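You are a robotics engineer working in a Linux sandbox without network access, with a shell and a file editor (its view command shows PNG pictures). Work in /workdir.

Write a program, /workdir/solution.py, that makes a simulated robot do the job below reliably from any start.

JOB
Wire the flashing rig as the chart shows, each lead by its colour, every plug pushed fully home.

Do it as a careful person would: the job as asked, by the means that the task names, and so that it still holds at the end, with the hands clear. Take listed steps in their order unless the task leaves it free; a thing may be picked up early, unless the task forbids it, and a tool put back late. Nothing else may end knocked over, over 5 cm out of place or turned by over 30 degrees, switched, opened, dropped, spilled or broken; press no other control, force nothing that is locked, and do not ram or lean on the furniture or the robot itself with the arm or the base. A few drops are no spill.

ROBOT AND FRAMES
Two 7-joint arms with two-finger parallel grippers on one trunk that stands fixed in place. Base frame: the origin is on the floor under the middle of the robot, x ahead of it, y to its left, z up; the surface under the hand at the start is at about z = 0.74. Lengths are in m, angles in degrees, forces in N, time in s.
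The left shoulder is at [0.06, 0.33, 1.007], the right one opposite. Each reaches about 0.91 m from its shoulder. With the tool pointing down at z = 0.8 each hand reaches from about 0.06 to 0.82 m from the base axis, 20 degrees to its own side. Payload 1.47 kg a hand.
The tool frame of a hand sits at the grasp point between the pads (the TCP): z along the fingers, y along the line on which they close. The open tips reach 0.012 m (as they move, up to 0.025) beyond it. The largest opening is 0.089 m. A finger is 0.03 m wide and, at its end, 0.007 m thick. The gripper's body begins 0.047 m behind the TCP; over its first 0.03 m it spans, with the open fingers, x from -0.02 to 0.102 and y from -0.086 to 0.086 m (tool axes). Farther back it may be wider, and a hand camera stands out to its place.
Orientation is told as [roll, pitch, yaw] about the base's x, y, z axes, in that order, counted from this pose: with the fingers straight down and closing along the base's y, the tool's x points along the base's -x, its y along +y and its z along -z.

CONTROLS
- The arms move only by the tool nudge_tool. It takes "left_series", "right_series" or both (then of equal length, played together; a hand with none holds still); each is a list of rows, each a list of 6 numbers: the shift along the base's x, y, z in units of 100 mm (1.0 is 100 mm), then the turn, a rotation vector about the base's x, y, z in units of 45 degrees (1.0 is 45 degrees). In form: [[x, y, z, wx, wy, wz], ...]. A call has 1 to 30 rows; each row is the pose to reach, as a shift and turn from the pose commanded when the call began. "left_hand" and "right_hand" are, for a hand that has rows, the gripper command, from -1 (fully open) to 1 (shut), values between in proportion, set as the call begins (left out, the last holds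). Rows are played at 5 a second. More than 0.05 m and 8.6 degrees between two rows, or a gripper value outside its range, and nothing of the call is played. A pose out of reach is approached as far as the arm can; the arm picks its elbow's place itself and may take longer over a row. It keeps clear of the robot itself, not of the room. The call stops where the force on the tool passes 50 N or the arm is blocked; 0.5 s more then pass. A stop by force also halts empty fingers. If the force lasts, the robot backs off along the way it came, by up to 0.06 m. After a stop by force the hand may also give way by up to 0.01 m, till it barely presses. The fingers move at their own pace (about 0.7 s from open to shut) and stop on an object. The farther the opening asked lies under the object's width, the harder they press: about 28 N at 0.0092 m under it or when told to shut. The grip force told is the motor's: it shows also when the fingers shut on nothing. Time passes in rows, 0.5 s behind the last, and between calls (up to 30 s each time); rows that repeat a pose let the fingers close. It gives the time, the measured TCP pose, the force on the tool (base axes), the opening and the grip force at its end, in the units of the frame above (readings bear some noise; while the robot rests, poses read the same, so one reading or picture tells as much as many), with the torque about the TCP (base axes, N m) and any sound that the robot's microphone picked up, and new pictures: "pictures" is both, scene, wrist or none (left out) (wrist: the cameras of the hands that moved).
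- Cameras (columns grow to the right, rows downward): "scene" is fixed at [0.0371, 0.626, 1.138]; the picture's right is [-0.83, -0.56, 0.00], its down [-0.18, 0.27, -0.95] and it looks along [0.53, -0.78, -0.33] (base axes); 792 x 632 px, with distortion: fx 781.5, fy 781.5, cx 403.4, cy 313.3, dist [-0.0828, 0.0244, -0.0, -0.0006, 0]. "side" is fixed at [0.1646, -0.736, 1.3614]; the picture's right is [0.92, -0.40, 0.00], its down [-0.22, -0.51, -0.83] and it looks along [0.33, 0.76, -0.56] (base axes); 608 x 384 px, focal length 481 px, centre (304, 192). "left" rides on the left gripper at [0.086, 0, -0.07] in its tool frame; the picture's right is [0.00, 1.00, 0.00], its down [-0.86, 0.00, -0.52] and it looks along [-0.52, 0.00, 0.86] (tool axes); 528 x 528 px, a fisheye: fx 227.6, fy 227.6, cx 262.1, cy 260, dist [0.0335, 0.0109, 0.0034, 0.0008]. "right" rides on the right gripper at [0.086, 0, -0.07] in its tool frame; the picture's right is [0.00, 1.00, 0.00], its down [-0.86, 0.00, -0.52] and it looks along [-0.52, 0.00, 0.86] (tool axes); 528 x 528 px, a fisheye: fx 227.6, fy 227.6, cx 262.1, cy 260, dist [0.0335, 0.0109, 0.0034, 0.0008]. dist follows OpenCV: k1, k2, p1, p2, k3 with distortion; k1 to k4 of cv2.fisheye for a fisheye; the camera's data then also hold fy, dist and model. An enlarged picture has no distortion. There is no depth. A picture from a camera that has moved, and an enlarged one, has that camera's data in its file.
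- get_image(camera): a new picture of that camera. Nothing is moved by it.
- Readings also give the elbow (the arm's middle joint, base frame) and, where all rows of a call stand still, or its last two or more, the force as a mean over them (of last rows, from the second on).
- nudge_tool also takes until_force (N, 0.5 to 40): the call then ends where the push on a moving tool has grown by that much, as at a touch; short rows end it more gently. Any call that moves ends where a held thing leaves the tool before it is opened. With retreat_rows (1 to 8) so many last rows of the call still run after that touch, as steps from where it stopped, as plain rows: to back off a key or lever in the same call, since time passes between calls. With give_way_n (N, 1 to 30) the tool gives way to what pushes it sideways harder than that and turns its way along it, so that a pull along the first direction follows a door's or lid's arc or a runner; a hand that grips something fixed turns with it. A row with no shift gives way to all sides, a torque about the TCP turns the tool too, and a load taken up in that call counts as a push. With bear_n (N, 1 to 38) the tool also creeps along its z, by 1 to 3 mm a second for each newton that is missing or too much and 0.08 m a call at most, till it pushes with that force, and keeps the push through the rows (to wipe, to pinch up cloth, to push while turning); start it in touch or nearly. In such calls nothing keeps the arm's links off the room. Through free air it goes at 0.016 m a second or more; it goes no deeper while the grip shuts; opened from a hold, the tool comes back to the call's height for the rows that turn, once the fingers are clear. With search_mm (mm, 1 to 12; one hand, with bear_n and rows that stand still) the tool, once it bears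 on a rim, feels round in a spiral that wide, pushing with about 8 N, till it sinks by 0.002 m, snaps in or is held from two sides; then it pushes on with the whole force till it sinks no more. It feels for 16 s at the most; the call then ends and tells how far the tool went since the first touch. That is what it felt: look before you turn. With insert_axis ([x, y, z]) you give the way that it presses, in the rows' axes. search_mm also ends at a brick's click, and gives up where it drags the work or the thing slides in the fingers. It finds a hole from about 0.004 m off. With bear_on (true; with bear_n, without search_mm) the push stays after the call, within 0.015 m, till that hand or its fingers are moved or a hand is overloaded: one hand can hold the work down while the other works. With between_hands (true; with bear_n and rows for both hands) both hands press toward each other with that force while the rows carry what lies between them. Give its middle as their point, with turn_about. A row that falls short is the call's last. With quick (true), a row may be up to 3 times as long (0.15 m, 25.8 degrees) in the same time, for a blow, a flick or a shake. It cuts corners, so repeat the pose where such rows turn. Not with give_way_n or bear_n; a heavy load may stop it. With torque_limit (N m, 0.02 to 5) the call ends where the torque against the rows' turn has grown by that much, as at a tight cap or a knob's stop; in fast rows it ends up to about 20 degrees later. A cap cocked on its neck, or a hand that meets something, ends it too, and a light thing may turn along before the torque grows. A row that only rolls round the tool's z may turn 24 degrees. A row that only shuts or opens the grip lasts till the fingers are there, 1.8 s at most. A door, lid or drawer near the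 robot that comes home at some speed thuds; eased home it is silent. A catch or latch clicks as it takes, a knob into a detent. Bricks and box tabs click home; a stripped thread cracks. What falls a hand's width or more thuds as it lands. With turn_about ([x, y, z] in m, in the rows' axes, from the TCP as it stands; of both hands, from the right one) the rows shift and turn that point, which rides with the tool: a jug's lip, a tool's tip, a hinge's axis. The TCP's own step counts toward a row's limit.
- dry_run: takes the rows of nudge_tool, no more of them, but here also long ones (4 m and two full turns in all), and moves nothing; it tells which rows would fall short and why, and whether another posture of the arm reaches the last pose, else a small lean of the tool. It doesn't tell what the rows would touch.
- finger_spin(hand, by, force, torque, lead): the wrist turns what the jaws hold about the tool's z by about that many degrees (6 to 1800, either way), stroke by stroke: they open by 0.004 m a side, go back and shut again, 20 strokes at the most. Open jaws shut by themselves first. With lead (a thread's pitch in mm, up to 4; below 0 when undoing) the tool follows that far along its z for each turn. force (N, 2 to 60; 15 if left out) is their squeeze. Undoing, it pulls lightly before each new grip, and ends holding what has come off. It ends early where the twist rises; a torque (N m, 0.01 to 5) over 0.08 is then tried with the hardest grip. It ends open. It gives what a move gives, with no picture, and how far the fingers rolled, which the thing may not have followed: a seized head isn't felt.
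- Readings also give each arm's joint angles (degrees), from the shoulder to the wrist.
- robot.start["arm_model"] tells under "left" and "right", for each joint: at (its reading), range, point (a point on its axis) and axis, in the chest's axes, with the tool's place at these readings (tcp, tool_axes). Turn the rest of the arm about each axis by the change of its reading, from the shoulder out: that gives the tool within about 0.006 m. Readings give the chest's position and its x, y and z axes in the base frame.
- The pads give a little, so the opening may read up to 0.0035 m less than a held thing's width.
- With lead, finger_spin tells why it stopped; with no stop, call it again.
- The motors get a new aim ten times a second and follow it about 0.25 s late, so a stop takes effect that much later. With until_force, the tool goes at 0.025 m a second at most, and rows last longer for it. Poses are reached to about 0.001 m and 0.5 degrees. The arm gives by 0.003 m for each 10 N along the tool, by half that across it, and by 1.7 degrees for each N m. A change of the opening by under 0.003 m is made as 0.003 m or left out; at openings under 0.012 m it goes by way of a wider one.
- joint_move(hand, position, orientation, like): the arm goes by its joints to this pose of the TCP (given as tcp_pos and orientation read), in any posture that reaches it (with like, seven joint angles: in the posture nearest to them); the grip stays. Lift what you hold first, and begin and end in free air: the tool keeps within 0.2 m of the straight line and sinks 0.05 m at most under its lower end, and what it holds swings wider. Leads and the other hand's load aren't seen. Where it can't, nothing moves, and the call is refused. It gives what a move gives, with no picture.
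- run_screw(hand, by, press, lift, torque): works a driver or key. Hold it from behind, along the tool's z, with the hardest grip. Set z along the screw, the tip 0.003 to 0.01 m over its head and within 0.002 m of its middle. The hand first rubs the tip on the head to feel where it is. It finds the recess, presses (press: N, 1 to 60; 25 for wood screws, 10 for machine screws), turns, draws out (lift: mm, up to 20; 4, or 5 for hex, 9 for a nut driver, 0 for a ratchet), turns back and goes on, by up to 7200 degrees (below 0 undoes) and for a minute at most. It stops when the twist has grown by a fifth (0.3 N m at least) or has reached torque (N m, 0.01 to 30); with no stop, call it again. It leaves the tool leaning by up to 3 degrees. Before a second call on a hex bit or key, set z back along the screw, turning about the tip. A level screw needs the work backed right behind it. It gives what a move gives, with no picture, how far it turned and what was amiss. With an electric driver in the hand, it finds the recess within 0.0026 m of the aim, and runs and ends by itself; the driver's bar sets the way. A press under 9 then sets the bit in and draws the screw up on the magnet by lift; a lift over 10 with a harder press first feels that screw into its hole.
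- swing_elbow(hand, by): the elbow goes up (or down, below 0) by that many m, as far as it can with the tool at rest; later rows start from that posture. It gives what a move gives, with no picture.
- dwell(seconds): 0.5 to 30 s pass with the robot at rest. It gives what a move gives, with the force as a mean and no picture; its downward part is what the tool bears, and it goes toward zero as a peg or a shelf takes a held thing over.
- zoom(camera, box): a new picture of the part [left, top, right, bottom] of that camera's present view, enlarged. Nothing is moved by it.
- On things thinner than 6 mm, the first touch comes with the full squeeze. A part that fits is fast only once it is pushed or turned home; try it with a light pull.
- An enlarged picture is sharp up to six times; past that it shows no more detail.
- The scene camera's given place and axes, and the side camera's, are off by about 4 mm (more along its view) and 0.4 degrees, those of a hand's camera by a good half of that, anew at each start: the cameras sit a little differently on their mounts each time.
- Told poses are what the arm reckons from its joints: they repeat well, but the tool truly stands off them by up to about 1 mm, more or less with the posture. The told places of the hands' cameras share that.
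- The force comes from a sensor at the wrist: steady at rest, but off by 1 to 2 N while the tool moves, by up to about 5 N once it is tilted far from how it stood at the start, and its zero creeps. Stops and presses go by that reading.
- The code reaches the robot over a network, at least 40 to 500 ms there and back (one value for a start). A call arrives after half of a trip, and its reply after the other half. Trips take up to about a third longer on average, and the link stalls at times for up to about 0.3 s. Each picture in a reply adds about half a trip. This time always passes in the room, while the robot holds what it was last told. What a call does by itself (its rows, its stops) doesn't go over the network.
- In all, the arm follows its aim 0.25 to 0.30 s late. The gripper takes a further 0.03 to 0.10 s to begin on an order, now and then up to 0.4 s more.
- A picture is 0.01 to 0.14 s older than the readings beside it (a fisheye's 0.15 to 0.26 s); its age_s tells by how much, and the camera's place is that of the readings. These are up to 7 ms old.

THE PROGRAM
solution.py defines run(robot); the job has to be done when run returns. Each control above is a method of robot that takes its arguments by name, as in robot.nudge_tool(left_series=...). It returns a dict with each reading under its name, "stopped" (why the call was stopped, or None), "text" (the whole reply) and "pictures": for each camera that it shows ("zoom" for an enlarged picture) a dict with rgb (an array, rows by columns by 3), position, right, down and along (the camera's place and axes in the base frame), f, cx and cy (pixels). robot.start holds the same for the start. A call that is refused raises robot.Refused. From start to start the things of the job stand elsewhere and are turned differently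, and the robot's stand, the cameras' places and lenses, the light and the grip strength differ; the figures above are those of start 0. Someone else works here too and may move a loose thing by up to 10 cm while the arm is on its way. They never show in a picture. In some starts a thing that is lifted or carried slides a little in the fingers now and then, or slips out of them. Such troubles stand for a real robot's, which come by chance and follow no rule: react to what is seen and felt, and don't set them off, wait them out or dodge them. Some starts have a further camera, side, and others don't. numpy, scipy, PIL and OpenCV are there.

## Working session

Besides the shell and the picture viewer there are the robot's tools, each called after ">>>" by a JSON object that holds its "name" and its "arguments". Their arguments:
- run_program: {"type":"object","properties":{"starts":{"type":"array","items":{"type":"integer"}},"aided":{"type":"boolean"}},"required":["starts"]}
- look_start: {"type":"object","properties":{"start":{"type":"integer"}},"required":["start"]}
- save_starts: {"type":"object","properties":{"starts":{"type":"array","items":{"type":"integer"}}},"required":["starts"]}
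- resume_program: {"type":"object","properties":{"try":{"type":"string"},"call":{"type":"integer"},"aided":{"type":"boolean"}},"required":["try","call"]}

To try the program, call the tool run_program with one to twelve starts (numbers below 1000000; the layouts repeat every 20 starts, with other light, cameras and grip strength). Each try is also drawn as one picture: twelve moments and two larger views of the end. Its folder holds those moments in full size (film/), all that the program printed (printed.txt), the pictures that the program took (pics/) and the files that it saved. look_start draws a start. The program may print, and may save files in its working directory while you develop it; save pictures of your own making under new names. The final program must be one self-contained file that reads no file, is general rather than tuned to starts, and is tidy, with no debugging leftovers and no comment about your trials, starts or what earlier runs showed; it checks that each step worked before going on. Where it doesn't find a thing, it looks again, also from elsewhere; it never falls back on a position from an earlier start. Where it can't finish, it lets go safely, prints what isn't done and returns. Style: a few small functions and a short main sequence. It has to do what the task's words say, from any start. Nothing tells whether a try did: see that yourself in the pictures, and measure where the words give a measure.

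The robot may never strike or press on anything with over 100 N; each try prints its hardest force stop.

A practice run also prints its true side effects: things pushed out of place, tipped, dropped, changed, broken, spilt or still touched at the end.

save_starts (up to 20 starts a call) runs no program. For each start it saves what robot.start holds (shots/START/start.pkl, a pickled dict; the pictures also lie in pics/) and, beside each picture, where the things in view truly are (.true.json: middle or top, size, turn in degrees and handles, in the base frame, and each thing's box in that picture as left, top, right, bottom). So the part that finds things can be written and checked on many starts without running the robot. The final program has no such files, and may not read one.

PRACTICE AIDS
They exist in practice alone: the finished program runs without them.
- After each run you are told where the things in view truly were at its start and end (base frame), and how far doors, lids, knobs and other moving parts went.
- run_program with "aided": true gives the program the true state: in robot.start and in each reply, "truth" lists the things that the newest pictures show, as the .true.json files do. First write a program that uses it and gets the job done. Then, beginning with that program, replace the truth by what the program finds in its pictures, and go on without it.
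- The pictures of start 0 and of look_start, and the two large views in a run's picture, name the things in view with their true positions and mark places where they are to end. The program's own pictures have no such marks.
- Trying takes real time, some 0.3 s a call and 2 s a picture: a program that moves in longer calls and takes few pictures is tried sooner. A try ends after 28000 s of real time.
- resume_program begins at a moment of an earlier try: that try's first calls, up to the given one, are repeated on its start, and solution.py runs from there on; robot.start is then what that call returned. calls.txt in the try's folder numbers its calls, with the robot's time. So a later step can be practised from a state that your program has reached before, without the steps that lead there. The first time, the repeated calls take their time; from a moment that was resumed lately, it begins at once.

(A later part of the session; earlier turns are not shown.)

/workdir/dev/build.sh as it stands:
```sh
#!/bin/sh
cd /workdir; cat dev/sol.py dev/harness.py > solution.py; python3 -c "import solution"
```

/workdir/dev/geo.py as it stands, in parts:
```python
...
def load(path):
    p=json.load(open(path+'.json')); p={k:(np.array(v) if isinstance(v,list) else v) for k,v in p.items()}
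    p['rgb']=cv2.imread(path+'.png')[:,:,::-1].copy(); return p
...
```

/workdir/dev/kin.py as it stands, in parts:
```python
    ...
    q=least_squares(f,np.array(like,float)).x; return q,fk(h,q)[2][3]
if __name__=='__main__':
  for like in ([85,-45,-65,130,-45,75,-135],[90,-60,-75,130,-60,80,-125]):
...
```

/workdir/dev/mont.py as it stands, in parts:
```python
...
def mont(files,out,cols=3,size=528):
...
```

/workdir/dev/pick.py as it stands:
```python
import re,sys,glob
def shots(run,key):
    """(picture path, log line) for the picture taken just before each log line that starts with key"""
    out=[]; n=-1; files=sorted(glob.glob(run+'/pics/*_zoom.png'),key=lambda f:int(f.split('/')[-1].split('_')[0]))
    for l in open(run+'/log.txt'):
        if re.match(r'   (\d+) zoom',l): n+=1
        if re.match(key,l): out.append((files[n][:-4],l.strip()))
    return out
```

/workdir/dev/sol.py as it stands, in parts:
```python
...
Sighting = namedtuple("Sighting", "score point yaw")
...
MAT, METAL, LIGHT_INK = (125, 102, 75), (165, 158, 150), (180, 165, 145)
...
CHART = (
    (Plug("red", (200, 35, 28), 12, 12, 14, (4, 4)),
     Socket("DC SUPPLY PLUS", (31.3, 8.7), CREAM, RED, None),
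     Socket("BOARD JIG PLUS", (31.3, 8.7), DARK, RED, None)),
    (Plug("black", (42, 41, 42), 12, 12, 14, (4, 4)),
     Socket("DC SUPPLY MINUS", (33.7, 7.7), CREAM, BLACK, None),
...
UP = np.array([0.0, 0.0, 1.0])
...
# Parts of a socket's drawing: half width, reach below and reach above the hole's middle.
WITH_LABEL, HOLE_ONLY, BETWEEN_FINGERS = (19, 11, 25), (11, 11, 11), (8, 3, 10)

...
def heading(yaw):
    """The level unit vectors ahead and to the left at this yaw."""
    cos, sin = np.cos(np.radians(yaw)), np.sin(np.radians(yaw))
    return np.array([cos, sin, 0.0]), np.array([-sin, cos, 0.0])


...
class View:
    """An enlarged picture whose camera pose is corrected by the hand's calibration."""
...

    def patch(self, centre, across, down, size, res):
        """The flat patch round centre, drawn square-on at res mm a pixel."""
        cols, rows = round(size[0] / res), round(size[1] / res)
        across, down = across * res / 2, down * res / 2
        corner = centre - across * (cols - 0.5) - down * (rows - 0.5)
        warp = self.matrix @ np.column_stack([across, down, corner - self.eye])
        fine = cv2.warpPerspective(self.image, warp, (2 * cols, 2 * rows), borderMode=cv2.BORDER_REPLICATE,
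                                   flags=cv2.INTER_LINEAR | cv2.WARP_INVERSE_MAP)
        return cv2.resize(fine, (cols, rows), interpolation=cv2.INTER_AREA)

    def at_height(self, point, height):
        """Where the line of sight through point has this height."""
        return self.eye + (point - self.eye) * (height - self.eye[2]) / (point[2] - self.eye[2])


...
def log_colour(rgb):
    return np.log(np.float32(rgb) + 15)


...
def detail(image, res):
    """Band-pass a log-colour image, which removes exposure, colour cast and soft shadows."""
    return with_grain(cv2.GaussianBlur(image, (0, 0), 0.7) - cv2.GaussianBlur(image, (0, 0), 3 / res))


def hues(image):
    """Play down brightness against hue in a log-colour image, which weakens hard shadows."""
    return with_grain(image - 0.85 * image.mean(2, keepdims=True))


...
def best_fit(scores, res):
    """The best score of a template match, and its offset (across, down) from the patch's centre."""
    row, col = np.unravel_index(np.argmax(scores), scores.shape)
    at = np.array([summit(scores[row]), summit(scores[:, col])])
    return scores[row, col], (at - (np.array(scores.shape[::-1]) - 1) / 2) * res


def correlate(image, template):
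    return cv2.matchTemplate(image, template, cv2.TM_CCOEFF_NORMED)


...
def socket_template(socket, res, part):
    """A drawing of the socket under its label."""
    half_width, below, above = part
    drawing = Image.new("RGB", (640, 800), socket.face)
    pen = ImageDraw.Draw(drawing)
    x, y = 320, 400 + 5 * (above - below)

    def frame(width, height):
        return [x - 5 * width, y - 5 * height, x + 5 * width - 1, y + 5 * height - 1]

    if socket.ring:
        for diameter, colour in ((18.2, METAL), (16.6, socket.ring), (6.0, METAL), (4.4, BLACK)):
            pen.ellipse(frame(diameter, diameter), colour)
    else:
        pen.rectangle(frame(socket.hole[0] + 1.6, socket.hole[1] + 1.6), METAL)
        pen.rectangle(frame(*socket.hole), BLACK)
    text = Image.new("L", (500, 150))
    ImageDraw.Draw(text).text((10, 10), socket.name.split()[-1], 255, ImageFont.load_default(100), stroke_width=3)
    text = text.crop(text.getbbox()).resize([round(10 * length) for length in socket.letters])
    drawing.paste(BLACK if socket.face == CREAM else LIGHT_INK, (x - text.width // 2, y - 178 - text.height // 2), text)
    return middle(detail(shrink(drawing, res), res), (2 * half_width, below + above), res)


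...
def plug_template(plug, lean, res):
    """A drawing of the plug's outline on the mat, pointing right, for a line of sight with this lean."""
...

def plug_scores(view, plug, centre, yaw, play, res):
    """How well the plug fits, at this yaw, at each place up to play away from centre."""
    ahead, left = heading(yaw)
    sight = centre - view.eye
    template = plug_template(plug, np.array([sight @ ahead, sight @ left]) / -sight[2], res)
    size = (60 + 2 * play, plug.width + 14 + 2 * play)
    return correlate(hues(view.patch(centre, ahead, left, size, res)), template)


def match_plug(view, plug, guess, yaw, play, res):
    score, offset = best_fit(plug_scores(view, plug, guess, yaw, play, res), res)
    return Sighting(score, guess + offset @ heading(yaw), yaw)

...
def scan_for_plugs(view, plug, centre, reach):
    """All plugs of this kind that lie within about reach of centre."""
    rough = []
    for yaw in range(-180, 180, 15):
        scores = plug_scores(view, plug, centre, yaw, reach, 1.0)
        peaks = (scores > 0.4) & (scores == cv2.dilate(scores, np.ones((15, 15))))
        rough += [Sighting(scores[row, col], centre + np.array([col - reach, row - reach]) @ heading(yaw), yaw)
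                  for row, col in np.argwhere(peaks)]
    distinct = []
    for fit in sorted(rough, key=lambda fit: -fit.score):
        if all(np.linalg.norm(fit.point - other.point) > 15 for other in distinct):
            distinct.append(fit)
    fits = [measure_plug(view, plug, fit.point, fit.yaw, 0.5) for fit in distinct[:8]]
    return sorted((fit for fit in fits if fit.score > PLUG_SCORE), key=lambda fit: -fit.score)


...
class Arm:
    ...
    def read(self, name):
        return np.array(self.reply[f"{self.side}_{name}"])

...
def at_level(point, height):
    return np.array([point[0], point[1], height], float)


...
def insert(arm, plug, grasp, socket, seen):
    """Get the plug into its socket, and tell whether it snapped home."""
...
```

View /workdir/tmp/m.png

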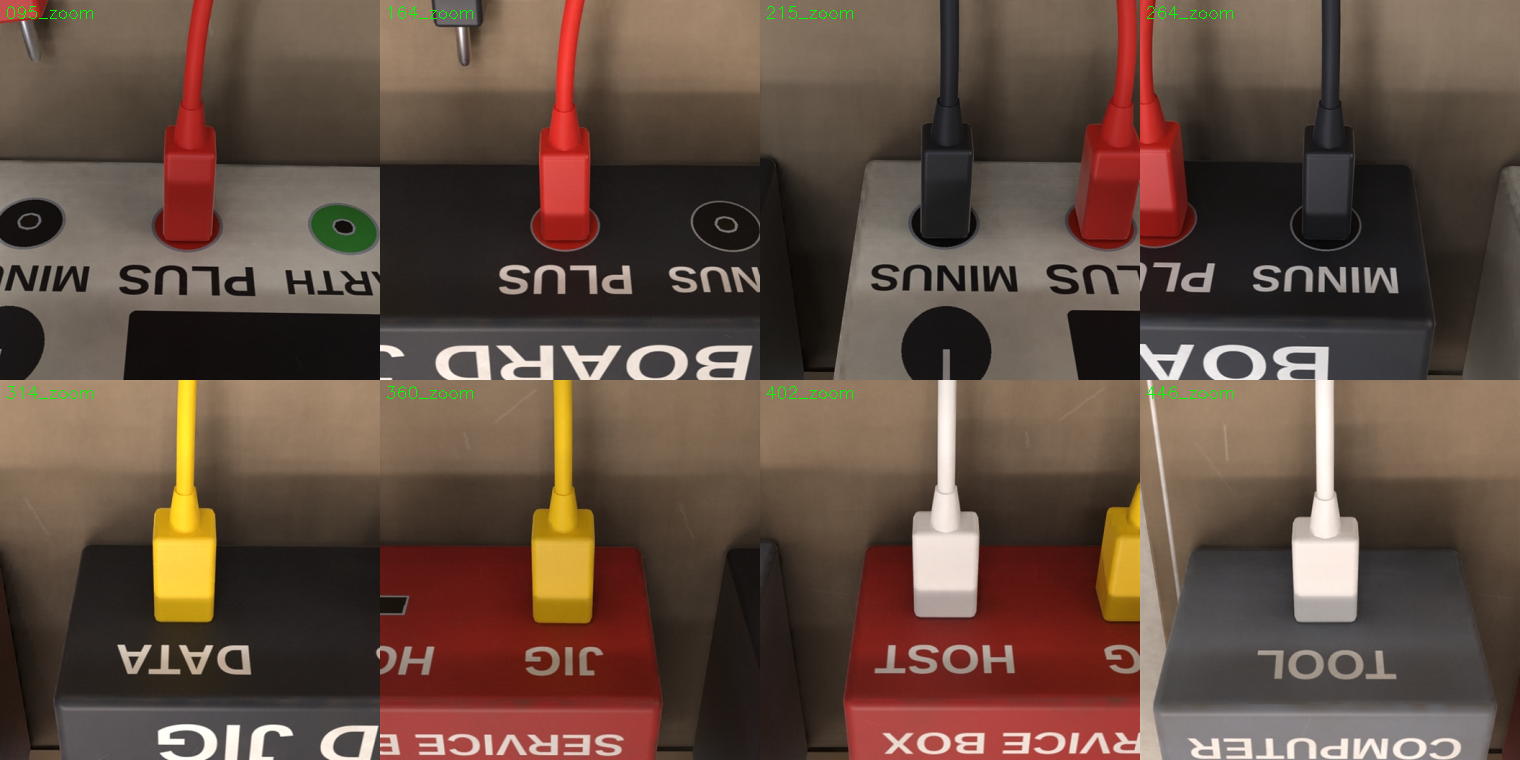

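```bash
cd /workdir; cat > dev/stat.py <<'E'
import sys,re,glob,numpy as np
for run in sys.argv[1:]:
    out=[]; cur=None
    for l in open(run+'/log.txt'):
        if l.startswith('>> push'): cur=[]; name=l.split()[2]
        elif l.startswith('== push'):
            sn=[i for i,c in enumerate(cur) if c[1]]
            pre=max([c[0] for c in cur[:sn[0]+1]]) if sn else max(c[0] for c in cur)
            out.append(f"{name[0]}:{pre:.0f}/{max(c[0] for c in cur):.0f}{'' if sn else '!'} s{max(c[2] for c in cur):.0f}"); cur=None
        elif cur is not None:
            m=re.search(r' F \[(\S+), (\S+), (\S+)\]',l)
            if m: cur.append((-float(m[1]),'snap' in l,np.hypot(float(m[2]),float(m[3]))))
    print(run,' '.join(out))
E
mv dev/stat.py dev/pstat.py; python3 dev/pstat.py runs/016_*; sed -n '/>> push white/,/== push/p' runs/016_start29/log.txt | cut -c1-200; ls runs/016_start29; grep -m3 -i "grip" runs/016_start29/calls.txt | cut -c1-300
```

```text
runs/016_start21 r:20/22 s8 r:8/14 s4 b:17/22 s8 b:20/20 s7 y:11/14 s5 y:17/20 s6 w:10/14 s5 w:9/14 s4
runs/016_start22 r:19/21 s7 r:11/16 s4 b:13/17 s5 b:8/13 s5 y:10/16 s5 y:13/13 s6 w:14/16 s5 w:14/20 s5
runs/016_start24 r:15/20 s7 r:12/16 s5 b:10/15 s5 b:12/14 s7 y:17/19 s8 y:16/21 s7 w:11/14 s7 w:17/19 s6
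runs/016_start29 r:20/22 s6 r:11/13 s7 b:20/24 s7 b:14/19 s5 y:9/16 s5 y:14/17 s6 w:11/16 s5 w:16/18 s6
runs/016_start33 r:21/24 s7 r:18/20 s8 b:20/24 s8 b:13/20 s6 y:12/16 s7 y:9/14 s4 w:16/17 s5 w:10/11 s6
runs/016_start38 r:16/17 s9 r:9/16 s5 b:12/18 s5 b:12/20 s7 y:13/17 s7 y:10/12 s5 w:9/12 s6 w:18/22 s6
>> push white
   327 nudge r t=517.1 [6.0, -0.0, 0.0, 0.0, 0.0, 0.0]  p [418.4, -13.3, 794.1] o [0.2, 0.1, -0.5] F [-3.6, -0.1, 1.3] w 0.0161 q7 -109.1  
   328 nudge r t=518.5 [3.0, -0.1, 0.3, 0.0, 0.0, 0.0]  p [419.3, -13.4, 794.2] o [0.0, 0.4, -0.4] F [-7.2, -1.9, 3.0] w 0.0161 q7 -109.5  
   329 nudge r t=519.9 [3.0, -0.4, 0.6, 0.0, 0.0, 0.0]  p [421.0, -13.7, 794.4] o [0.0, 0.5, -0.3] F [-8.7, -1.4, 2.9] w 0.0161 q7 -109.8  
   330 nudge r t=521.3 [3.0, -0.3, 0.6, 0.0, 0.0, 0.0]  p [421.9, -13.7, 794.4] o [0.0, 0.8, -0.2] F [-11.2, -2.0, 2.1] w 0.0161 q7 -110.8  
   331 nudge r t=522.8 [3.0, -0.5, 0.4, 0.0, 0.0, 0.0]  p [424.8, -13.7, 794.4] o [0.0, 0.9, -0.1] F [-11.0, -1.0, 1.6] w 0.0161 q7 -111.1  
   332 nudge r t=524.2 [3.0, -0.3, 0.3, 0.0, 0.0, 0.0]  p [426.7, -14.2, 794.4] o [0.1, 1.0, 0.0] F [-11.3, 0.7, -0.2] w 0.0161 q7 -111.4  ['heard: snap']
   333 nudge r t=525.6 [3.0, 0.1, -0.0, 0.0, 0.0, 0.0]  p [426.8, -14.1, 794.4] o [-0.1, 1.1, 0.0] F [-16.4, -1.0, 2.0] w 0.0161 q7 -111.5  
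   334 nudge r t=527.0 [-6.3, 0.0, -0.0, 0.0, 0.0, 0.0]  p [426.7, -14.1, 794.3] o [0.1, 0.7, -0.1] F [-6.2, 0.9, -2.3] w 0.0161 q7 -111.0  
   335 nudge r t=528.2 [-2.2, 0.0, -0.0, 0.0, 0.0, 0.0]  p [426.7, -14.2, 794.3] o [0.3, 0.5, -0.2] F [-2.5, 2.4, -4.2] w 0.0161 q7 -110.8  
== push white 11.24
>> push white
   368 nudge r t=579.5 [6.0, -0.0, 0.0, 0.0, 0.0, 0.0]  p [417.1, -103.2, 794.0] o [-0.1, 0.3, -0.2] F [-3.5, 0.1, 0.8] w 0.0161 q7 -121.2  
   369 nudge r t=581.0 [3.0, 0.0, 0.1, 0.0, 0.0, 0.0]  p [418.4, -102.7, 794.0] o [-0.2, 0.4, -0.1] F [-7.2, -1.0, 3.3] w 0.0161 q7 -121.2  
   370 nudge r t=582.4 [3.0, -0.2, 0.6, 0.0, 0.0, 0.0]  p [419.9, -102.9, 794.0] o [-0.1, 0.7, 0.1] F [-9.8, -0.4, 1.8] w 0.0161 q7 -121.7  
   371 nudge r t=583.8 [3.0, -0.1, 0.3, 0.0, 0.0, 0.0]  p [422.0, -102.8, 794.3] o [-0.1, 0.8, 0.1] F [-12.3, -1.1, 2.9] w 0.0161 q7 -121.8  
   372 nudge r t=585.2 [3.0, -0.2, 0.5, 0.0, 0.0, 0.0]  p [422.3, -102.7, 794.3] o [-0.2, 1.0, 0.2] F [-16.2, -2.0, 5.6] w 0.0161 q7 -121.8  
   373 nudge r t=586.6 [3.0, -0.4, 0.7, 0.0, 0.0, 0.0]  p [426.2, -103.0, 794.3] o [-0.1, 1.1, 0.2] F [-13.1, 0.3, 1.3] w 0.0161 q7 -122.1  ['heard: snap']
   374 nudge r t=588.1 [3.0, 0.1, 0.2, 0.0, 0.0, 0.0]  p [427.5, -102.9, 794.0] o [-0.2, 1.2, 0.1] F [-18.1, -1.3, 3.8] w 0.0161 q7 -122.0  
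   375 nudge r t=589.5 [-7.0, 0.0, -0.0, 0.0, 0.0, 0.0]  p [427.3, -103.0, 793.8] o [0.1, 0.6, 0.0] F [-4.3, 1.5, -3.1] w 0.0161 q7 -121.7  
   376 nudge r t=590.7 [-1.4, 0.0, -0.0, 0.0, 0.0, 0.0]  p [427.3, -103.2, 793.8] o [0.2, 0.5, 0.1] F [-2.7, 2.4, -3.6] w 0.0161 q7 -121.7  
== push white 12.73
calls.txt
film
film.png
log.txt
pics
printed.txt
solution.py
```

```bash
cd /workdir; for s in 21 22 24 29 33 38; do echo S$s; grep "== scan_for_plugs" runs/016_start$s/log.txt | sed 's/== scan_for_plugs //; s/ 75[0-9. ]*\]/]/g; s/ 74[0-9. ]*\]/]/g; s/  */ /g' | cut -c1-200; done
```

```text
S21
red [S(0.96,[377.1 231.3],0.2), S(0.91,[376.8 138.7],-0.2), S(0.67,[218. 201.],0.5), S(0.59,[218.4 165.1],2.0)]
red [S(0.95,[377.9 137.6],8.2), S(0.75,[ 448.5 -106.7 ],78.5)]
black [S(0.79,[376.6 91.2],-1.1), S(0.74,[293. -14.3],89.7), S(0.66,[220.3 64.1],-14.9)]
black [S(0.76,[378.1 0.9],-18.1), S(0.67,[443.6 147.4],-0.0)]
yellow [S(0.89,[376.9 -49.4],-0.1), S(0.87,[ 377.1 -142.6 ],-0.6), S(0.58,[216.2 -79. ],-13.6)]
yellow [S(0.88,[ 377.2 -141.9 ],-1.8), S(0.84,[442.2 -30.1],-0.7)]
white [S(0.92,[ 376.9 -190. ],-0.2), S(0.82,[ 377. -283. ],-0.8), S(0.57,[ 209.2 -222.7 ],-17.5)]
white [S(0.91,[ 378.3 -281.2 ],-7.0), S(0.65,[ 437.5 -155.1 ],0.4)]
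S22
red [S(0.96,[423.7 177.7],0.2), S(0.92,[423.4 85.4],-0.5), S(0.75,[263.2 144.8],1.1), S(0.64,[264.5 114.9],1.2)]
red [S(0.95,[424.8 83. ],8.6), S(0.75,[ 495.4 -161.3 ],80.6)]
black [S(0.79,[423.7 37.6],-1.4), S(0.69,[343.8 -67.5],89.6)]
black [S(0.76,[425.9 -53.1],-18.1), S(0.69,[491.9 93.6],-0.1)]
yellow [S(0.91,[ 423.2 -103.2 ],-0.1), S(0.89,[ 423.3 -195.9 ],-1.1), S(0.56,[ 265.9 -130.9 ],-12.4)]
yellow [S(0.90,[ 423.9 -195.5 ],-2.3), S(0.84,[488.6 -84.4],-1.3)]
white [S(0.93,[ 423.3 -243.7 ],-0.3), S(0.81,[ 423.3 -336.1 ],-1.3)]
white [S(0.91,[ 424.8 -335.4 ],-8.0), S(0.67,[ 483.9 -209.3 ],0.1)]
S24
red [S(0.96,[385.1 166.8],-0.4), S(0.91,[383.3 ],-1.6), S(0.70,[224.4 136.7],1.4), S(0.61,[225.5 104.1],2.4)]
red [S(0.95,[384.1 70.5],8.5), S(0.74,[ 451. -174.3 ],79.2)]
black [S(0.77,[382.8 26.4],-2.6), S(0.67,[293.4 -76.6],92.8), S(0.65,[227.2 4.2],-11.6)]
black [S(0.72,[383.2 -64.2],-18.0), S(0.62,[451.5 82.2],-0.6), S(0.56,[444.9 82.4],-180.5)]
yellow [S(0.90,[ 379.4 -115.3 ],-1.2), S(0.88,[ 378. -207.3 ],-1.9), S(0.64,[ 220.6 -158.6 ],-123.8), S(0.64,[ 218.3 -158.2 ],-129.7)]
yellow [S(0.89,[ 378. -207.9 ],-3.5), S(0.83,[446.4 -97.5],-0.2)]
white [S(0.92,[ 377. -256.2 ],-1.2), S(0.78,[ 375.6 -348.5 ],-2.5)]
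white [S(0.93,[ 376.8 -348. ],-9.3), S(0.65,[ 437.8 -223. ],-0.6)]
S29
red [S(0.96,[378.7 381.3],0.2), S(0.88,[378.6 289.1],-0.5), S(0.63,[216.4 334.4],127.4)]
red [S(0.95,[379.5 287.5],8.6), S(0.74,[449.9 43.4],80.3)]
black [S(0.72,[378.8 241.4],-1.4), S(0.68,[294.4 136.2],91.1)]
black [S(0.69,[381.2 150.7],-18.2), S(0.66,[446.8 297.5],-0.1)]
yellow [S(0.88,[378.3 101.4],-0.2), S(0.86,[378.6 8.8],-1.0), S(0.63,[219.2 55.1],-122.8), S(0.59,[201.3 61.1],78.7)]
yellow [S(0.87,[378.4 9. ],-2.3), S(0.82,[443.6 119.4],0.9)]
white [S(0.90,[378.6 -39.4],-0.3), S(0.75,[ 378.6 -131.9 ],-1.6)]
white [S(0.91,[ 380. -130.7 ],-8.5), S(0.67,[439. -4.3],-0.4)]
S33
red [S(0.96,[377.7 382.1],0.2), S(0.94,[377.3 289.8],-0.3), S(0.73,[217. 349.5],1.1), S(0.64,[217.4 318.6],1.5)]
red [S(0.95,[378.6 288.5],8.4), S(0.75,[448.7 45.7],79.2), S(0.60,[465.8 40.3],19.5)]
black [S(0.84,[377.6 241.5],-1.2), S(0.74,[301. 137. ],92.4), S(0.64,[221.1 213.7],-13.5)]
black [S(0.81,[380.3 151. ],-18.1), S(0.65,[445.4 297.8],-0.2)]
yellow [S(0.91,[377. 102.5],-0.3), S(0.89,[376.9 10.3],-0.4)]
yellow [S(0.90,[377.9 9.3],-2.7), S(0.84,[443.7 119.9],-2.3)]
white [S(0.95,[377.6 -38.8],-0.1), S(0.85,[ 377.6 -131.3 ],-1.0)]
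white [S(0.92,[ 379.3 -130.8 ],-8.5), S(0.66,[438.1 -4.1],0.0)]
S38
red [S(0.96,[377.8 331.4],0.3), S(0.87,[377.9 238.8],-0.7), S(0.61,[220.6 303.1],-0.3)]
red [S(0.95,[378.5 237.7],8.7), S(0.70,[448.1 -7.3],82.2)]
red [S(0.91,[390.7 126.3],-24.7), S(0.70,[448.4 -6.8],82.3), S(0.68,[289.9 277.4],-96.4)]
black [S(0.69,[377.5 191.4],-1.8), S(0.65,[220.5 163.1],-16.5), S(0.64,[295.1 85.5],89.4)]
black [S(0.66,[378. 97.1],-20.8)]
yellow [S(0.87,[377.4 51.5],-0.2), S(0.84,[377.4 -41.2],-0.4)]
yellow [S(0.85,[378.4 -40.8],-2.7), S(0.84,[443.2 70. ],-1.4)]
white [S(0.92,[378.7 -89.2],-0.1), S(0.76,[ 378.5 -181.8 ],-1.4)]
white [S(0.91,[ 379.1 -181.9 ],-8.6), S(0.67,[438.5 -54.7],0.4)]
```

```bash
cd /workdir; python3 - <<'E'
import sys,re; sys.path.insert(0,'dev')
from pick import *; from mont import *
L=[p+'.png' for s in (38,33,29) for p,l in shots(f'runs/016_start{s}','== scan_for_plugs black')]
mont(L,'tmp/m.png',3,520)
E
```

```text
(no output)
```

View /workdir/tmp/m.png

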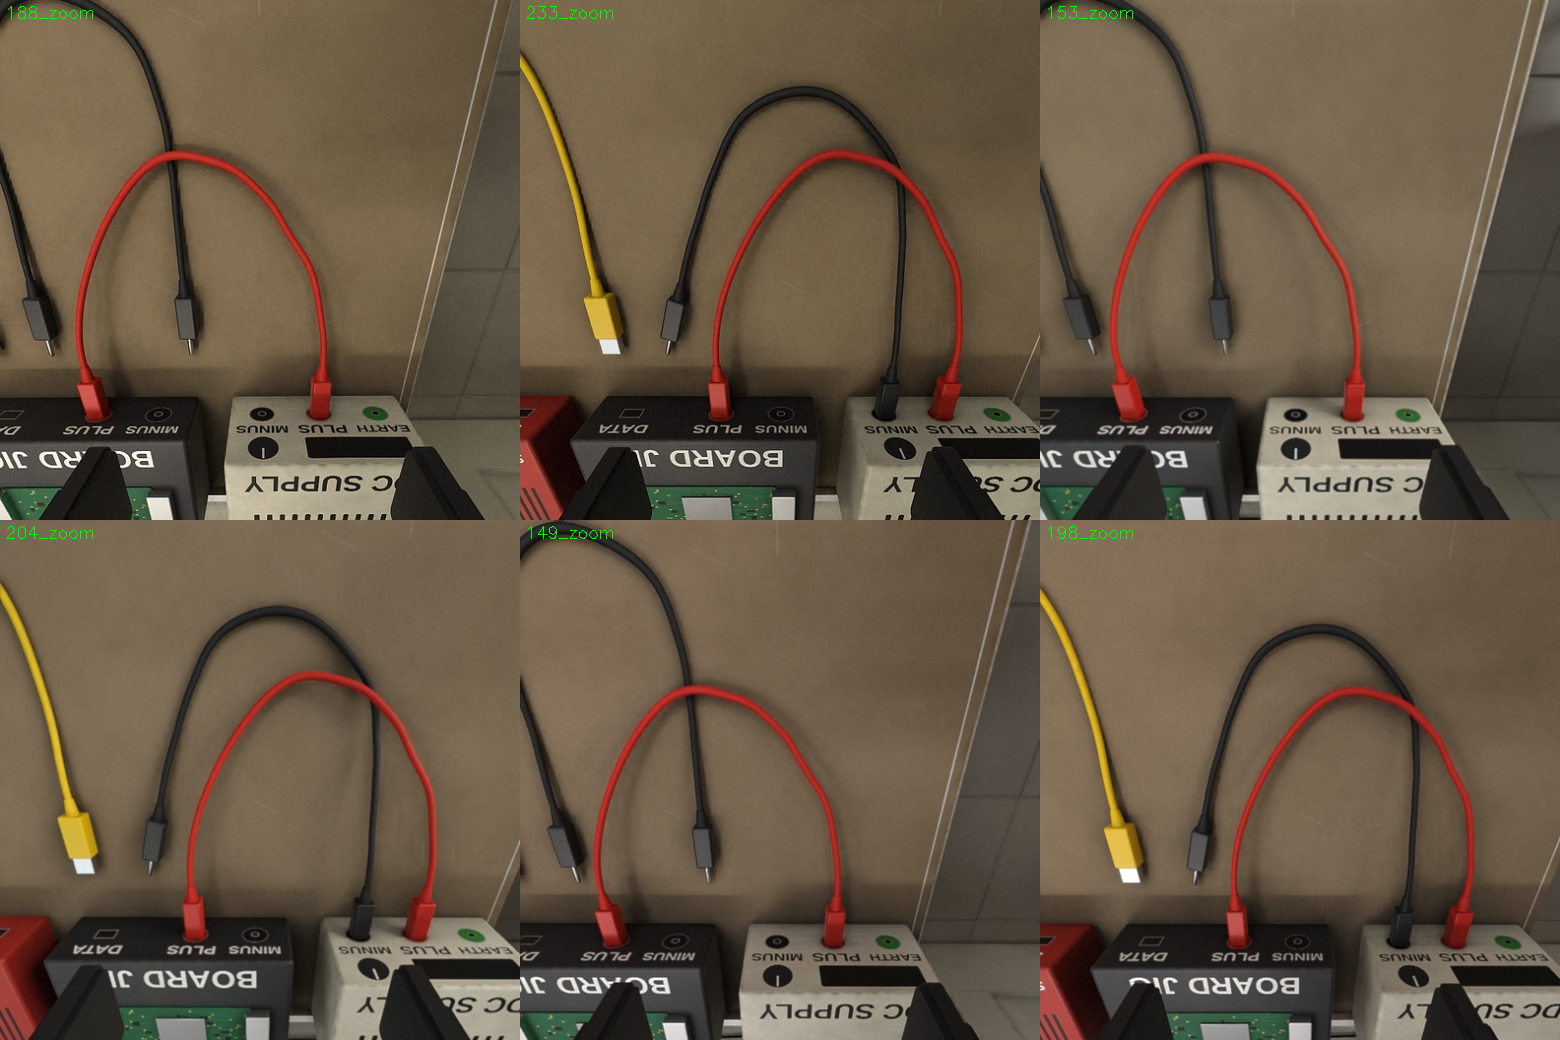

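```bash
cd /workdir; cat > dev/sets.py <<'E'
import sys,re,glob,numpy as np
sys.path.insert(0,'/workdir/dev')
from geo import load
def num(s): return [float(x) for x in re.findall(r'-?\d+\.?\d*(?:e-?\d+)?',s)]
def records(run):
    """dicts for each '==' line: key, line, picture path, arm, mount, socket height, last socket sighting"""
    files=sorted(glob.glob(run+'/pics/*_zoom.png'),key=lambda f:int(f.split('/')[-1].split('_')[0]))
    n=-1; M={}; H={}; arm=None; seen=None; out=[]; place=None; conn=None
    for l in open(run+'/log.txt'):
        m=re.match(r'   \d+ (nudge|joint) (\w).* p \[(.*?)\] o \[(.*?)\]',l)
        if m: arm=m[2]; place=np.array(num(m[3])); ori=np.array(num(m[4]))
        if re.match(r'   (\d+) zoom',l): n+=1
        if l.startswith('== calibrate'): h=num(l)[-1]
        if l.startswith('== mount'): M[l[9]]=np.array(num(l)); H[l[9]]=h
        if l.startswith('>> connect'): conn=l.split(None,3)[2:]; conn[1]=conn[1].strip()
        if l.startswith('== measure_socket'): v=num(l); seen=(np.array(v[1:4]),v[4])
        if l[:2] in('==','!!') and n>=0 and n<len(files): out.append(dict(key=l.split()[1],line=l.strip(),path=files[n][:-4],mount=M.get(arm),H=H.get(arm),seen=seen,place=place,ori=ori,conn=conn,run=run))
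    return out
E
cat > tmp/t10.py <<'E'
import sys; sys.path.insert(0,'dev')
from sets import *; import sol; from sol import *
P={p.name:p for p,*_ in CHART}
for run in sorted(glob.glob('runs/016_*')):
  for r in records(run):
    if r['key']!='close': continue
    plug=P[r['line'].split()[2]]; v=num(r['line']); pt=np.array(v[1:4]); yaw=v[4]
    if v[3]>765: continue
    view=View(load(r['path']),r['mount']); a,l=heading(yaw)
    im=view.patch(pt,a,l,(20,40),0.5)
    body=np.median(im[34:46].reshape(-1,3),0); mat=np.median(np.r_[im[:14],im[-14:]].reshape(-1,3),0)
    print(run[-2:],plug.name,v[0],(np.exp(body)-15).round(),(np.exp(mat)-15).round(),(body-mat).round(2),(log_colour(np.array(plug.colour))-log_colour(np.array(MAT))).round(2))
E
python3 tmp/t10.py | sort -k2,2 -s
```

```text
21 black 0.86 [62. 63. 68.] [106.  93.  79.] [-0.45 -0.32 -0.13] [-0.9  -0.74 -0.46]
21 black 0.77 [115. 101.  86.] [115. 101.  86.] [-0.  0. -0.] [-0.9  -0.74 -0.46]
22 black 0.86 [54. 51. 50.] [97. 80. 62.] [-0.49 -0.37 -0.16] [-0.9  -0.74 -0.46]
22 black 0.78 [73. 69. 69.] [100.  82.  63.] [-0.26 -0.14  0.07] [-0.9  -0.74 -0.46]
24 black 0.85 [65. 64. 68.] [115.  99.  83.] [-0.48 -0.37 -0.16] [-0.9  -0.74 -0.46]
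24 black 0.77 [76. 75. 79.] [106.  91.  76.] [-0.28 -0.16  0.02] [-0.9  -0.74 -0.46]
29 black 0.83 [63. 62. 62.] [104.  89.  70.] [-0.42 -0.3  -0.11] [-0.9  -0.74 -0.46]
29 black 0.75 [93. 90. 90.] [114.  97.  77.] [-0.19 -0.06  0.14] [-0.9  -0.74 -0.46]
33 black 0.89 [57. 57. 57.] [106.  92.  72.] [-0.52 -0.39 -0.2 ] [-0.9  -0.74 -0.46]
33 black 0.83 [73. 73. 72.] [111.  95.  74.] [-0.36 -0.22 -0.02] [-0.9  -0.74 -0.46]
38 black 0.81 [73. 69. 64.] [121. 102.  76.] [-0.44 -0.33 -0.13] [-0.9  -0.74 -0.46]
38 black 0.74 [89. 85. 79.] [108.  91.  67.] [-0.17 -0.06  0.15] [-0.9  -0.74 -0.46]
21 red 0.96 [159.  50.  48.] [96. 82. 69.] [ 0.45 -0.41 -0.29] [ 0.43 -0.85 -0.74]
21 red 0.96 [159.  51.  49.] [93. 80. 67.] [ 0.48 -0.37 -0.25] [ 0.43 -0.85 -0.74]
22 red 0.96 [175.  50.  44.] [105.  85.  65.] [ 0.46 -0.44 -0.31] [ 0.43 -0.85 -0.74]
22 red 0.96 [177.  53.  47.] [105.  88.  69.] [ 0.47 -0.42 -0.3 ] [ 0.43 -0.85 -0.74]
24 red 0.96 [175.  54.  51.] [107.  91.  75.] [ 0.44 -0.43 -0.31] [ 0.43 -0.85 -0.74]
24 red 0.96 [204.  61.  56.] [124. 102.  82.] [ 0.45 -0.42 -0.32] [ 0.43 -0.85 -0.74]
29 red 0.95 [172.  54.  49.] [104.  87.  68.] [ 0.45 -0.39 -0.26] [ 0.43 -0.85 -0.74]
29 red 0.95 [183.  57.  51.] [109.  92.  72.] [ 0.47 -0.4  -0.28] [ 0.43 -0.85 -0.74]
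33 red 0.97 [177.  50.  43.] [107.  89.  69.] [ 0.45 -0.46 -0.36] [ 0.43 -0.85 -0.74]
33 red 0.97 [183.  53.  45.] [104.  86.  67.] [ 0.51 -0.4  -0.3 ] [ 0.43 -0.85 -0.74]
38 red 0.94 [161.  50.  41.] [100.  83.  60.] [ 0.42 -0.42 -0.3 ] [ 0.43 -0.85 -0.74]
38 red 0.95 [179.  55.  46.] [111.  93.  68.] [ 0.43 -0.42 -0.31] [ 0.43 -0.85 -0.74]
38 red 0.84 [200.  93.  82.] [108.  89.  65.] [0.56 0.03 0.2 ] [ 0.43 -0.85 -0.74]
21 white 0.92 [230. 229. 234.] [118. 102.  87.] [0.61 0.73 0.89] [0.56 0.71 0.92]
21 white 0.92 [231. 229. 234.] [118. 102.  87.] [0.61 0.73 0.9 ] [0.56 0.71 0.92]
22 white 0.94 [232. 230. 224.] [118. 101.  79.] [0.62 0.75 0.93] [0.56 0.71 0.92]
22 white 0.93 [245. 243. 237.] [125. 107.  85.] [0.62 0.75 0.93] [0.56 0.71 0.92]
24 white 0.94 [255. 255. 252.] [146. 121.  98.] [0.51 0.68 0.86] [0.56 0.71 0.92]
24 white 0.93 [255. 255. 252.] [145. 120.  97.] [0.52 0.69 0.87] [0.56 0.71 0.92]
29 white 0.93 [252. 246. 241.] [132. 112.  89.] [0.6  0.72 0.9 ] [0.56 0.71 0.92]
29 white 0.92 [255. 252. 247.] [134. 114.  91.] [0.59 0.73 0.91] [0.56 0.71 0.92]
33 white 0.94 [248. 249. 241.] [123. 107.  85.] [0.65 0.77 0.94] [0.56 0.71 0.92]
33 white 0.93 [244. 246. 238.] [126. 110.  86.] [0.61 0.74 0.92] [0.56 0.71 0.92]
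38 white 0.93 [254. 250. 233.] [138. 116.  86.] [0.57 0.7  0.89] [0.56 0.71 0.92]
38 white 0.92 [254. 254. 240.] [141. 119.  89.] [0.55 0.7  0.9 ] [0.56 0.71 0.92]
21 yellow 0.9 [193. 163.  65.] [97. 83. 69.] [ 0.62  0.6  -0.05] [ 0.54  0.51 -0.49]
21 yellow 0.88 [204. 174.  77.] [102.  87.  73.] [0.63 0.62 0.04] [ 0.54  0.51 -0.49]
22 yellow 0.92 [200. 168.  58.] [100.  85.  65.] [ 0.63  0.61 -0.09] [ 0.54  0.51 -0.49]
22 yellow 0.9 [212. 178.  68.] [103.  88.  68.] [0.65 0.63 0.  ] [ 0.54  0.51 -0.49]
24 yellow 0.91 [254. 207.  80.] [134. 111.  88.] [ 0.59  0.57 -0.08] [ 0.54  0.51 -0.49]
24 yellow 0.9 [255. 208.  86.] [133. 109.  87.] [ 0.6   0.59 -0.02] [ 0.54  0.51 -0.49]
29 yellow 0.89 [246. 207.  79.] [125. 106.  83.] [ 0.62  0.6  -0.04] [ 0.54  0.51 -0.49]
29 yellow 0.87 [241. 203.  85.] [123. 104.  82.] [0.62 0.61 0.03] [ 0.54  0.51 -0.49]
33 yellow 0.92 [234. 199.  64.] [116.  99.  76.] [ 0.64  0.63 -0.15] [ 0.54  0.51 -0.49]
33 yellow 0.9 [233. 199.  71.] [117.  99.  77.] [ 0.63  0.62 -0.06] [ 0.54  0.51 -0.49]
38 yellow 0.89 [233. 193.  68.] [123. 103.  75.] [ 0.58  0.57 -0.08] [ 0.54  0.51 -0.49]
38 yellow 0.86 [249. 208.  86.] [132. 110.  81.] [0.59 0.58 0.05] [ 0.54  0.51 -0.49]
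```

```bash
cd /workdir; python3 - <<'E'
s=open('dev/sol.py').read()
s=s.replace('''    def patch(self, centre''','''    def shows(self, point):
        col, row, depth = self.matrix @ (point - self.eye)
        return 0 < col < depth * self.image.shape[1] and 0 < row < depth * self.image.shape[0]

    def patch(self, centre''')
s=s.replace('''    half_width, below, above = part
    right = -heading(yaw)[1]
    size = (2 * (half_width + play[0]), below + above + 2 * play[1])
    image = detail(view.patch(guess + UP * (above - below) / 2, right, -UP, size, res), res)
    score, (across, down) = best_fit(correlate(image, socket_template(socket, res, part)), res)
    return Sighting(score, view.at_height(guess + right * across - UP * down, guess[2]), yaw)
''','''    half_width, below, above = part
    right, rise = -heading(yaw)[1], UP * (above - below) / 2
    centre, size = guess + rise, (2 * (half_width + play[0]), below + above + 2 * play[1])
    image = detail(view.patch(centre, right, -UP, size, res), res)
    score, (across, down) = best_fit(correlate(image, socket_template(socket, res, part)), res)
    return Sighting(score, view.at_height(centre + right * across - UP * down, centre[2]) - rise, yaw)
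''')
s=s.replace('''WITH_LABEL, HOLE_ONLY, BETWEEN_FINGERS = (19, 11, 25), (11, 11, 11), (8, 3, 10)''','''WITH_LABEL, LABEL_ONLY, HOLE_ONLY, BETWEEN_FINGERS = (19, 11, 25), (19, -12, 24), (11, 11, 11), (8, 3, 10)''')
s=s.replace('''def plug_scores(view, plug, centre, yaw, play, res):
    """How well the plug fits, at this yaw, at each place up to play away from centre."""
    ahead, left = heading(yaw)
    sight = centre - view.eye
    template = plug_template(plug, np.array([sight @ ahead, sight @ left]) / -sight[2], res)
    size = (60 + 2 * play, plug.width + 14 + 2 * play)
    return correlate(hues(view.patch(centre, ahead, left, size, res)), template)


def match_plug(view, plug, guess, yaw, play, res):
    score, offset = best_fit(plug_scores(view, plug, guess, yaw, play, res), res)
''','''def plug_scores(view, plug, centre, yaw, play, res, length=60):
    """How well the plug, or this length of it from behind, fits at each place up to play away from centre.

    Its left and its right half both have to fit, so that the edge of a box does not pass for a plug.
    """
    ahead, left = heading(yaw)
    sight = centre - view.eye
    template = plug_template(plug, np.array([sight @ ahead, sight @ left]) / -sight[2], res)[:, :round(length / res)]
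    size = (length + 2 * play, plug.width + 14 + 2 * play)
    image = hues(view.patch(centre + ahead * (length - 60) / 2, ahead, left, size, res))
    half = len(template) // 2
    return np.minimum(correlate(image[half:], template[half:]), correlate(image[:-half], template[:-half]))


def match_plug(view, plug, guess, yaw, play, res, length=60):
    score, offset = best_fit(plug_scores(view, plug, guess, yaw, play, res, length), res)
''')
s=s.replace('''        if all(np.linalg.norm(fit.point - other.point) > 15 for other in distinct):
''','''        in_view = all(view.shows(fit.point + end * heading(fit.yaw)[0]) for end in (-25, 25))
        if in_view and all(np.linalg.norm(fit.point - other.point) > 15 for other in distinct):
''')
open('dev/sol.py','w').write(s)
E
cat > tmp/t11.py <<'E'
import sys; sys.path.insert(0,'dev')
from sets import *; import sol; from sol import *
from multiprocessing import Pool
cv2.setNumThreads(1)
sol.PLUG_SCORE=0.4
COL={'red':(204,55,45),'black':(72,68,64),'yellow':(240,192,60),'white':(235,225,206)}
P={p.name:p._replace(colour=COL[p.name]) for p,*_ in CHART}
def job(r):
    plug=P[r['line'].split()[2]]; view=View(load(r['path']),r['mount'])
    centre=at_level(r['place']-[20,0,0],r['H']-26+plug.height/2)
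    fits=scan_for_plugs(view,plug,centre,125)
    return f"{plug.name} {r['run'][-2:]} "+' '.join(f"{f.score:.2f}({f.point[0]:.0f},{f.point[1]:.0f},{f.yaw:.1f})" for f in fits)
R=[r for run in sorted(glob.glob('runs/016_*')) for r in records(run) if r['key']=='scan_for_plugs']
with Pool(2) as p: print('\n'.join(sorted(p.map(job,R),key=lambda s:s[0])))
E
time python3 tmp/t11.py
```

```text
black 21 0.77(376,90,-1.4) 0.45(326,92,-180.9) 0.42(252,86,-167.7)
black 21 0.74(377,0,-17.9) 0.53(433,148,-181.3) 0.43(325,18,160.0) 0.43(368,144,-175.4) 0.42(373,145,-175.4) 0.42(309,26,-25.2) 0.41(279,118,59.5)
black 22 0.76(423,37,-1.6) 0.41(373,38,-181.3)
black 22 0.72(426,-54,-18.1) 0.55(481,94,-181.8) 0.43(373,-35,158.6) 0.41(359,-29,-25.4) 0.41(433,92,-176.0) 0.40(327,65,59.4)
black 24 0.74(383,26,-2.2) 0.41(335,27,-180.8)
black 24 0.70(383,-65,-17.5) 0.52(451,82,0.5) 0.49(440,83,-181.8) 0.43(365,79,-175.0) 0.43(317,-39,153.9) 0.43(323,-43,-27.1) 0.42(380,81,-175.3) 0.41(286,56,58.2)
black 29 0.70(378,240,-1.2) 0.40(330,241,-179.5)
black 29 0.68(380,150,-17.6) 0.54(437,298,-181.7) 0.42(326,169,159.4)
black 33 0.83(378,241,-0.7) 0.54(377,149,169.5) 0.40(330,242,-180.3)
black 33 0.82(380,151,-18.2) 0.52(433,298,-181.3) 0.44(355,294,-175.2) 0.43(382,296,-175.0) 0.41(281,269,59.4)
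black 38 0.65(376,191,-1.8)
black 38 0.63(376,97,-20.4) 0.49(435,248,-181.3) 0.40(280,217,61.0)
red 21 0.96(377,231,0.3) 0.92(377,139,-0.4) 0.47(314,138,-177.6) 0.47(294,233,-182.9) 0.47(295,139,-179.6) 0.47(266,143,-23.1) 0.47(275,141,-18.7) 0.41(455,182,-90.1)
red 21 0.94(378,138,9.3) 0.71(449,-105,80.7) 0.49(455,24,-90.7) 0.49(269,141,155.8) 0.44(281,132,-187.1) 0.41(308,126,-17.5)
red 22 0.96(424,178,0.3) 0.92(423,85,-1.1) 0.46(346,179,-183.0) 0.46(323,88,-17.9) 0.46(363,85,-177.4) 0.46(343,86,-179.2) 0.44(300,169,-167.3) 0.41(502,132,84.8)
red 22 0.94(425,83,9.2) 0.71(497,-159,77.7) 0.48(502,-29,90.2) 0.48(315,86,158.3) 0.43(327,78,-187.6) 0.41(356,71,-17.5)
red 24 0.95(385,167,-0.6) 0.91(383,74,-2.2) 0.46(295,77,-14.6) 0.45(306,76,-180.0) 0.45(320,75,-178.7) 0.44(297,169,15.4) 0.44(316,170,9.5)
red 24 0.94(384,71,9.2) 0.70(451,-173,82.2) 0.45(460,-46,-86.2) 0.45(277,72,161.8) 0.42(296,63,-180.8)
red 29 0.96(379,381,0.2) 0.89(379,289,-0.9) 0.63(370,288,-170.3) 0.47(294,382,15.5) 0.46(252,299,167.6) 0.46(275,292,-18.7) 0.46(297,290,-179.9) 0.41(456,332,-84.0)
red 29 0.94(380,288,9.4) 0.70(449,45,83.9) 0.47(457,172,-91.4) 0.43(282,282,-187.9)
red 33 0.96(378,382,0.2) 0.94(377,290,-0.3) 0.48(299,384,13.5) 0.46(254,373,-166.2) 0.46(308,289,-177.7) 0.45(296,290,-178.7) 0.45(256,297,-35.6)
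red 33 0.94(379,289,9.4) 0.73(450,47,75.6) 0.47(266,294,153.6) 0.46(455,171,-91.1) 0.44(282,283,-188.5) 0.40(312,277,-17.2)
red 38 0.95(378,331,0.4) 0.86(378,239,-1.3) 0.45(307,238,-178.1) 0.45(293,239,-180.3) 0.44(267,243,-23.3) 0.44(302,334,14.1) 0.42(269,328,27.1) 0.40(455,283,-88.1)
red 38 0.95(379,238,9.2) 0.65(447,-6,86.5) 0.47(270,240,157.8) 0.46(456,123,94.4) 0.43(281,232,-187.7)
red 38 0.91(391,126,-24.7) 0.65(446,-5,87.8) 0.50(271,207,127.3) 0.46(331,152,-35.9) 0.46(326,155,155.8) 0.45(456,124,91.1) 0.45(310,165,150.8) 0.45(282,190,-60.5)
white 21 0.91(377,-190,0.0) 0.84(377,-283,-0.1) 0.40(320,-190,-179.5)
white 21 0.91(378,-281,-7.3) 0.65(437,-155,0.6) 0.42(309,-268,165.0) 0.41(384,-156,-179.3) 0.40(376,-157,-178.0)
white 22 0.93(423,-244,0.1) 0.83(423,-336,-0.5)
white 22 0.92(425,-335,-8.1) 0.67(484,-209,0.0) 0.42(355,-322,164.7) 0.41(433,-210,-179.8) 0.41(426,-210,-179.4)
white 24 0.92(377,-256,-0.9) 0.81(375,-348,-1.1) 0.46(447,-307,86.3)
white 24 0.93(377,-348,-9.4) 0.65(438,-223,0.0)
white 29 0.90(379,-40,0.2) 0.77(378,-132,0.0)
white 29 0.91(380,-131,-8.8) 0.67(439,-4,0.1)
white 33 0.95(378,-39,0.1) 0.86(378,-131,-0.4)
white 33 0.92(379,-131,-8.6) 0.66(438,-4,-0.3) 0.41(387,-5,-179.2) 0.41(387,-5,-179.4)
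white 38 0.91(379,-89,0.5) 0.78(378,-182,-0.3)
white 38 0.91(379,-182,-8.5) 0.67(438,-55,0.5)
yellow 21 0.89(377,-50,0.2) 0.88(377,-143,-0.8) 0.50(445,31,-0.4) 0.48(439,105,-80.7) 0.45(253,-56,38.8) 0.43(264,-52,-175.5)
yellow 21 0.88(377,-142,-2.5) 0.84(442,-30,-0.4) 0.45(253,-73,-120.3) 0.44(266,-49,-155.9) 0.43(266,-49,65.6) 0.42(313,-138,-184.3)
yellow 22 0.91(423,-103,0.0) 0.89(423,-196,-2.8) 0.49(491,-23,0.8) 0.49(485,50,-80.0) 0.44(310,-106,-175.4)
yellow 22 0.90(424,-196,-2.0) 0.84(489,-84,-0.8) 0.44(309,-158,-75.2) 0.44(310,-108,-148.1) 0.44(303,-121,-128.1) 0.44(315,-102,-156.4)
yellow 24 0.89(379,-115,-0.5) 0.88(378,-208,-3.9) 0.49(449,-36,-0.5) 0.48(443,37,-75.4) 0.44(401,-236,-121.5) 0.44(265,-117,-174.7)
yellow 24 0.89(378,-208,-3.3) 0.82(445,-98,-0.9) 0.44(260,-130,-133.1) 0.44(270,-115,-156.8) 0.44(263,-166,-80.4) 0.42(384,-281,84.0) 0.41(356,-275,57.4)
yellow 29 0.88(378,101,0.0) 0.87(379,9,-1.2) 0.49(447,182,0.1) 0.45(440,254,-81.5) 0.45(258,96,39.1) 0.44(260,97,-171.8)
yellow 29 0.88(378,9,-2.2) 0.82(444,119,-2.9) 0.44(262,48,-78.9) 0.44(256,64,118.0) 0.44(269,101,-156.8) 0.44(265,98,-151.7) 0.41(383,-64,78.2)
yellow 33 0.92(377,102,-0.1) 0.89(377,10,-0.4) 0.50(445,182,1.6) 0.49(431,253,-64.1) 0.45(259,98,36.8) 0.41(277,102,-177.5)
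yellow 33 0.91(378,9,-1.6) 0.84(444,120,-2.9) 0.44(256,67,115.3) 0.44(261,50,-79.8) 0.44(263,96,-147.4) 0.43(273,106,-160.3)
yellow 38 0.87(377,52,0.1) 0.84(377,-42,-1.4) 0.48(445,132,-0.6) 0.47(438,206,-76.0) 0.43(263,48,33.0)
yellow 38 0.86(378,-41,-2.8) 0.84(443,70,-0.8) 0.44(256,28,-120.4) 0.44(267,51,-154.3) 0.44(257,32,-125.1) 0.44(270,52,-157.0) 0.42(382,-114,79.5)
real	0m40.100s
user	1m5.657s
sys	0m6.175s
```

```bash
cd /workdir; cat > tmp/t12.py <<'E'
import sys; sys.path.insert(0,'dev')
from sets import *; import sol; from sol import *; from mont import mont
COL={'red':(204,55,45),'black':(66,63,60),'yellow':(240,192,60),'white':(235,225,206)}
def tone(im): return im-0.8*im.mean(-1,keepdims=True)
PAL=tone(log_colour(np.array([MAT]+list(COL.values())))-log_colour(np.array(MAT)))
def share(im,k,s=0.1):
    t=tone(im-np.median(im.reshape(-1,3),0))
    d=np.linalg.norm(t[:,:,None]-PAL,axis=-1)
    other=np.delete(d,k,-1).min(-1)
    return 0.5+0.5*np.tanh((other-d[...,k])/s)
if __name__=='__main__':
  print(PAL.round(2))
  R=[r for run in sorted(glob.glob('runs/016_*')) for r in records(run) if r['key']=='scan_for_plugs']
  out=[]
  for i,r in enumerate(R):
    name=r['line'].split()[2]
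    if r['run'][-2:] not in ('38','29'): continue
    im=log_colour(load(r['path'])['rgb']); k=list(COL).index(name)+1
    out.append(cv2.cvtColor(np.uint8(255*share(im,k)),cv2.COLOR_GRAY2BGR))
  mont(out,'tmp/m.png',6,270)
E
python3 tmp/t12.py
```

```text
[[ 0.    0.    0.  ]
 [ 0.57 -0.39 -0.28]
 [-0.24 -0.1   0.12]
 [ 0.34  0.31 -0.45]
 [-0.01  0.13  0.31]]
```

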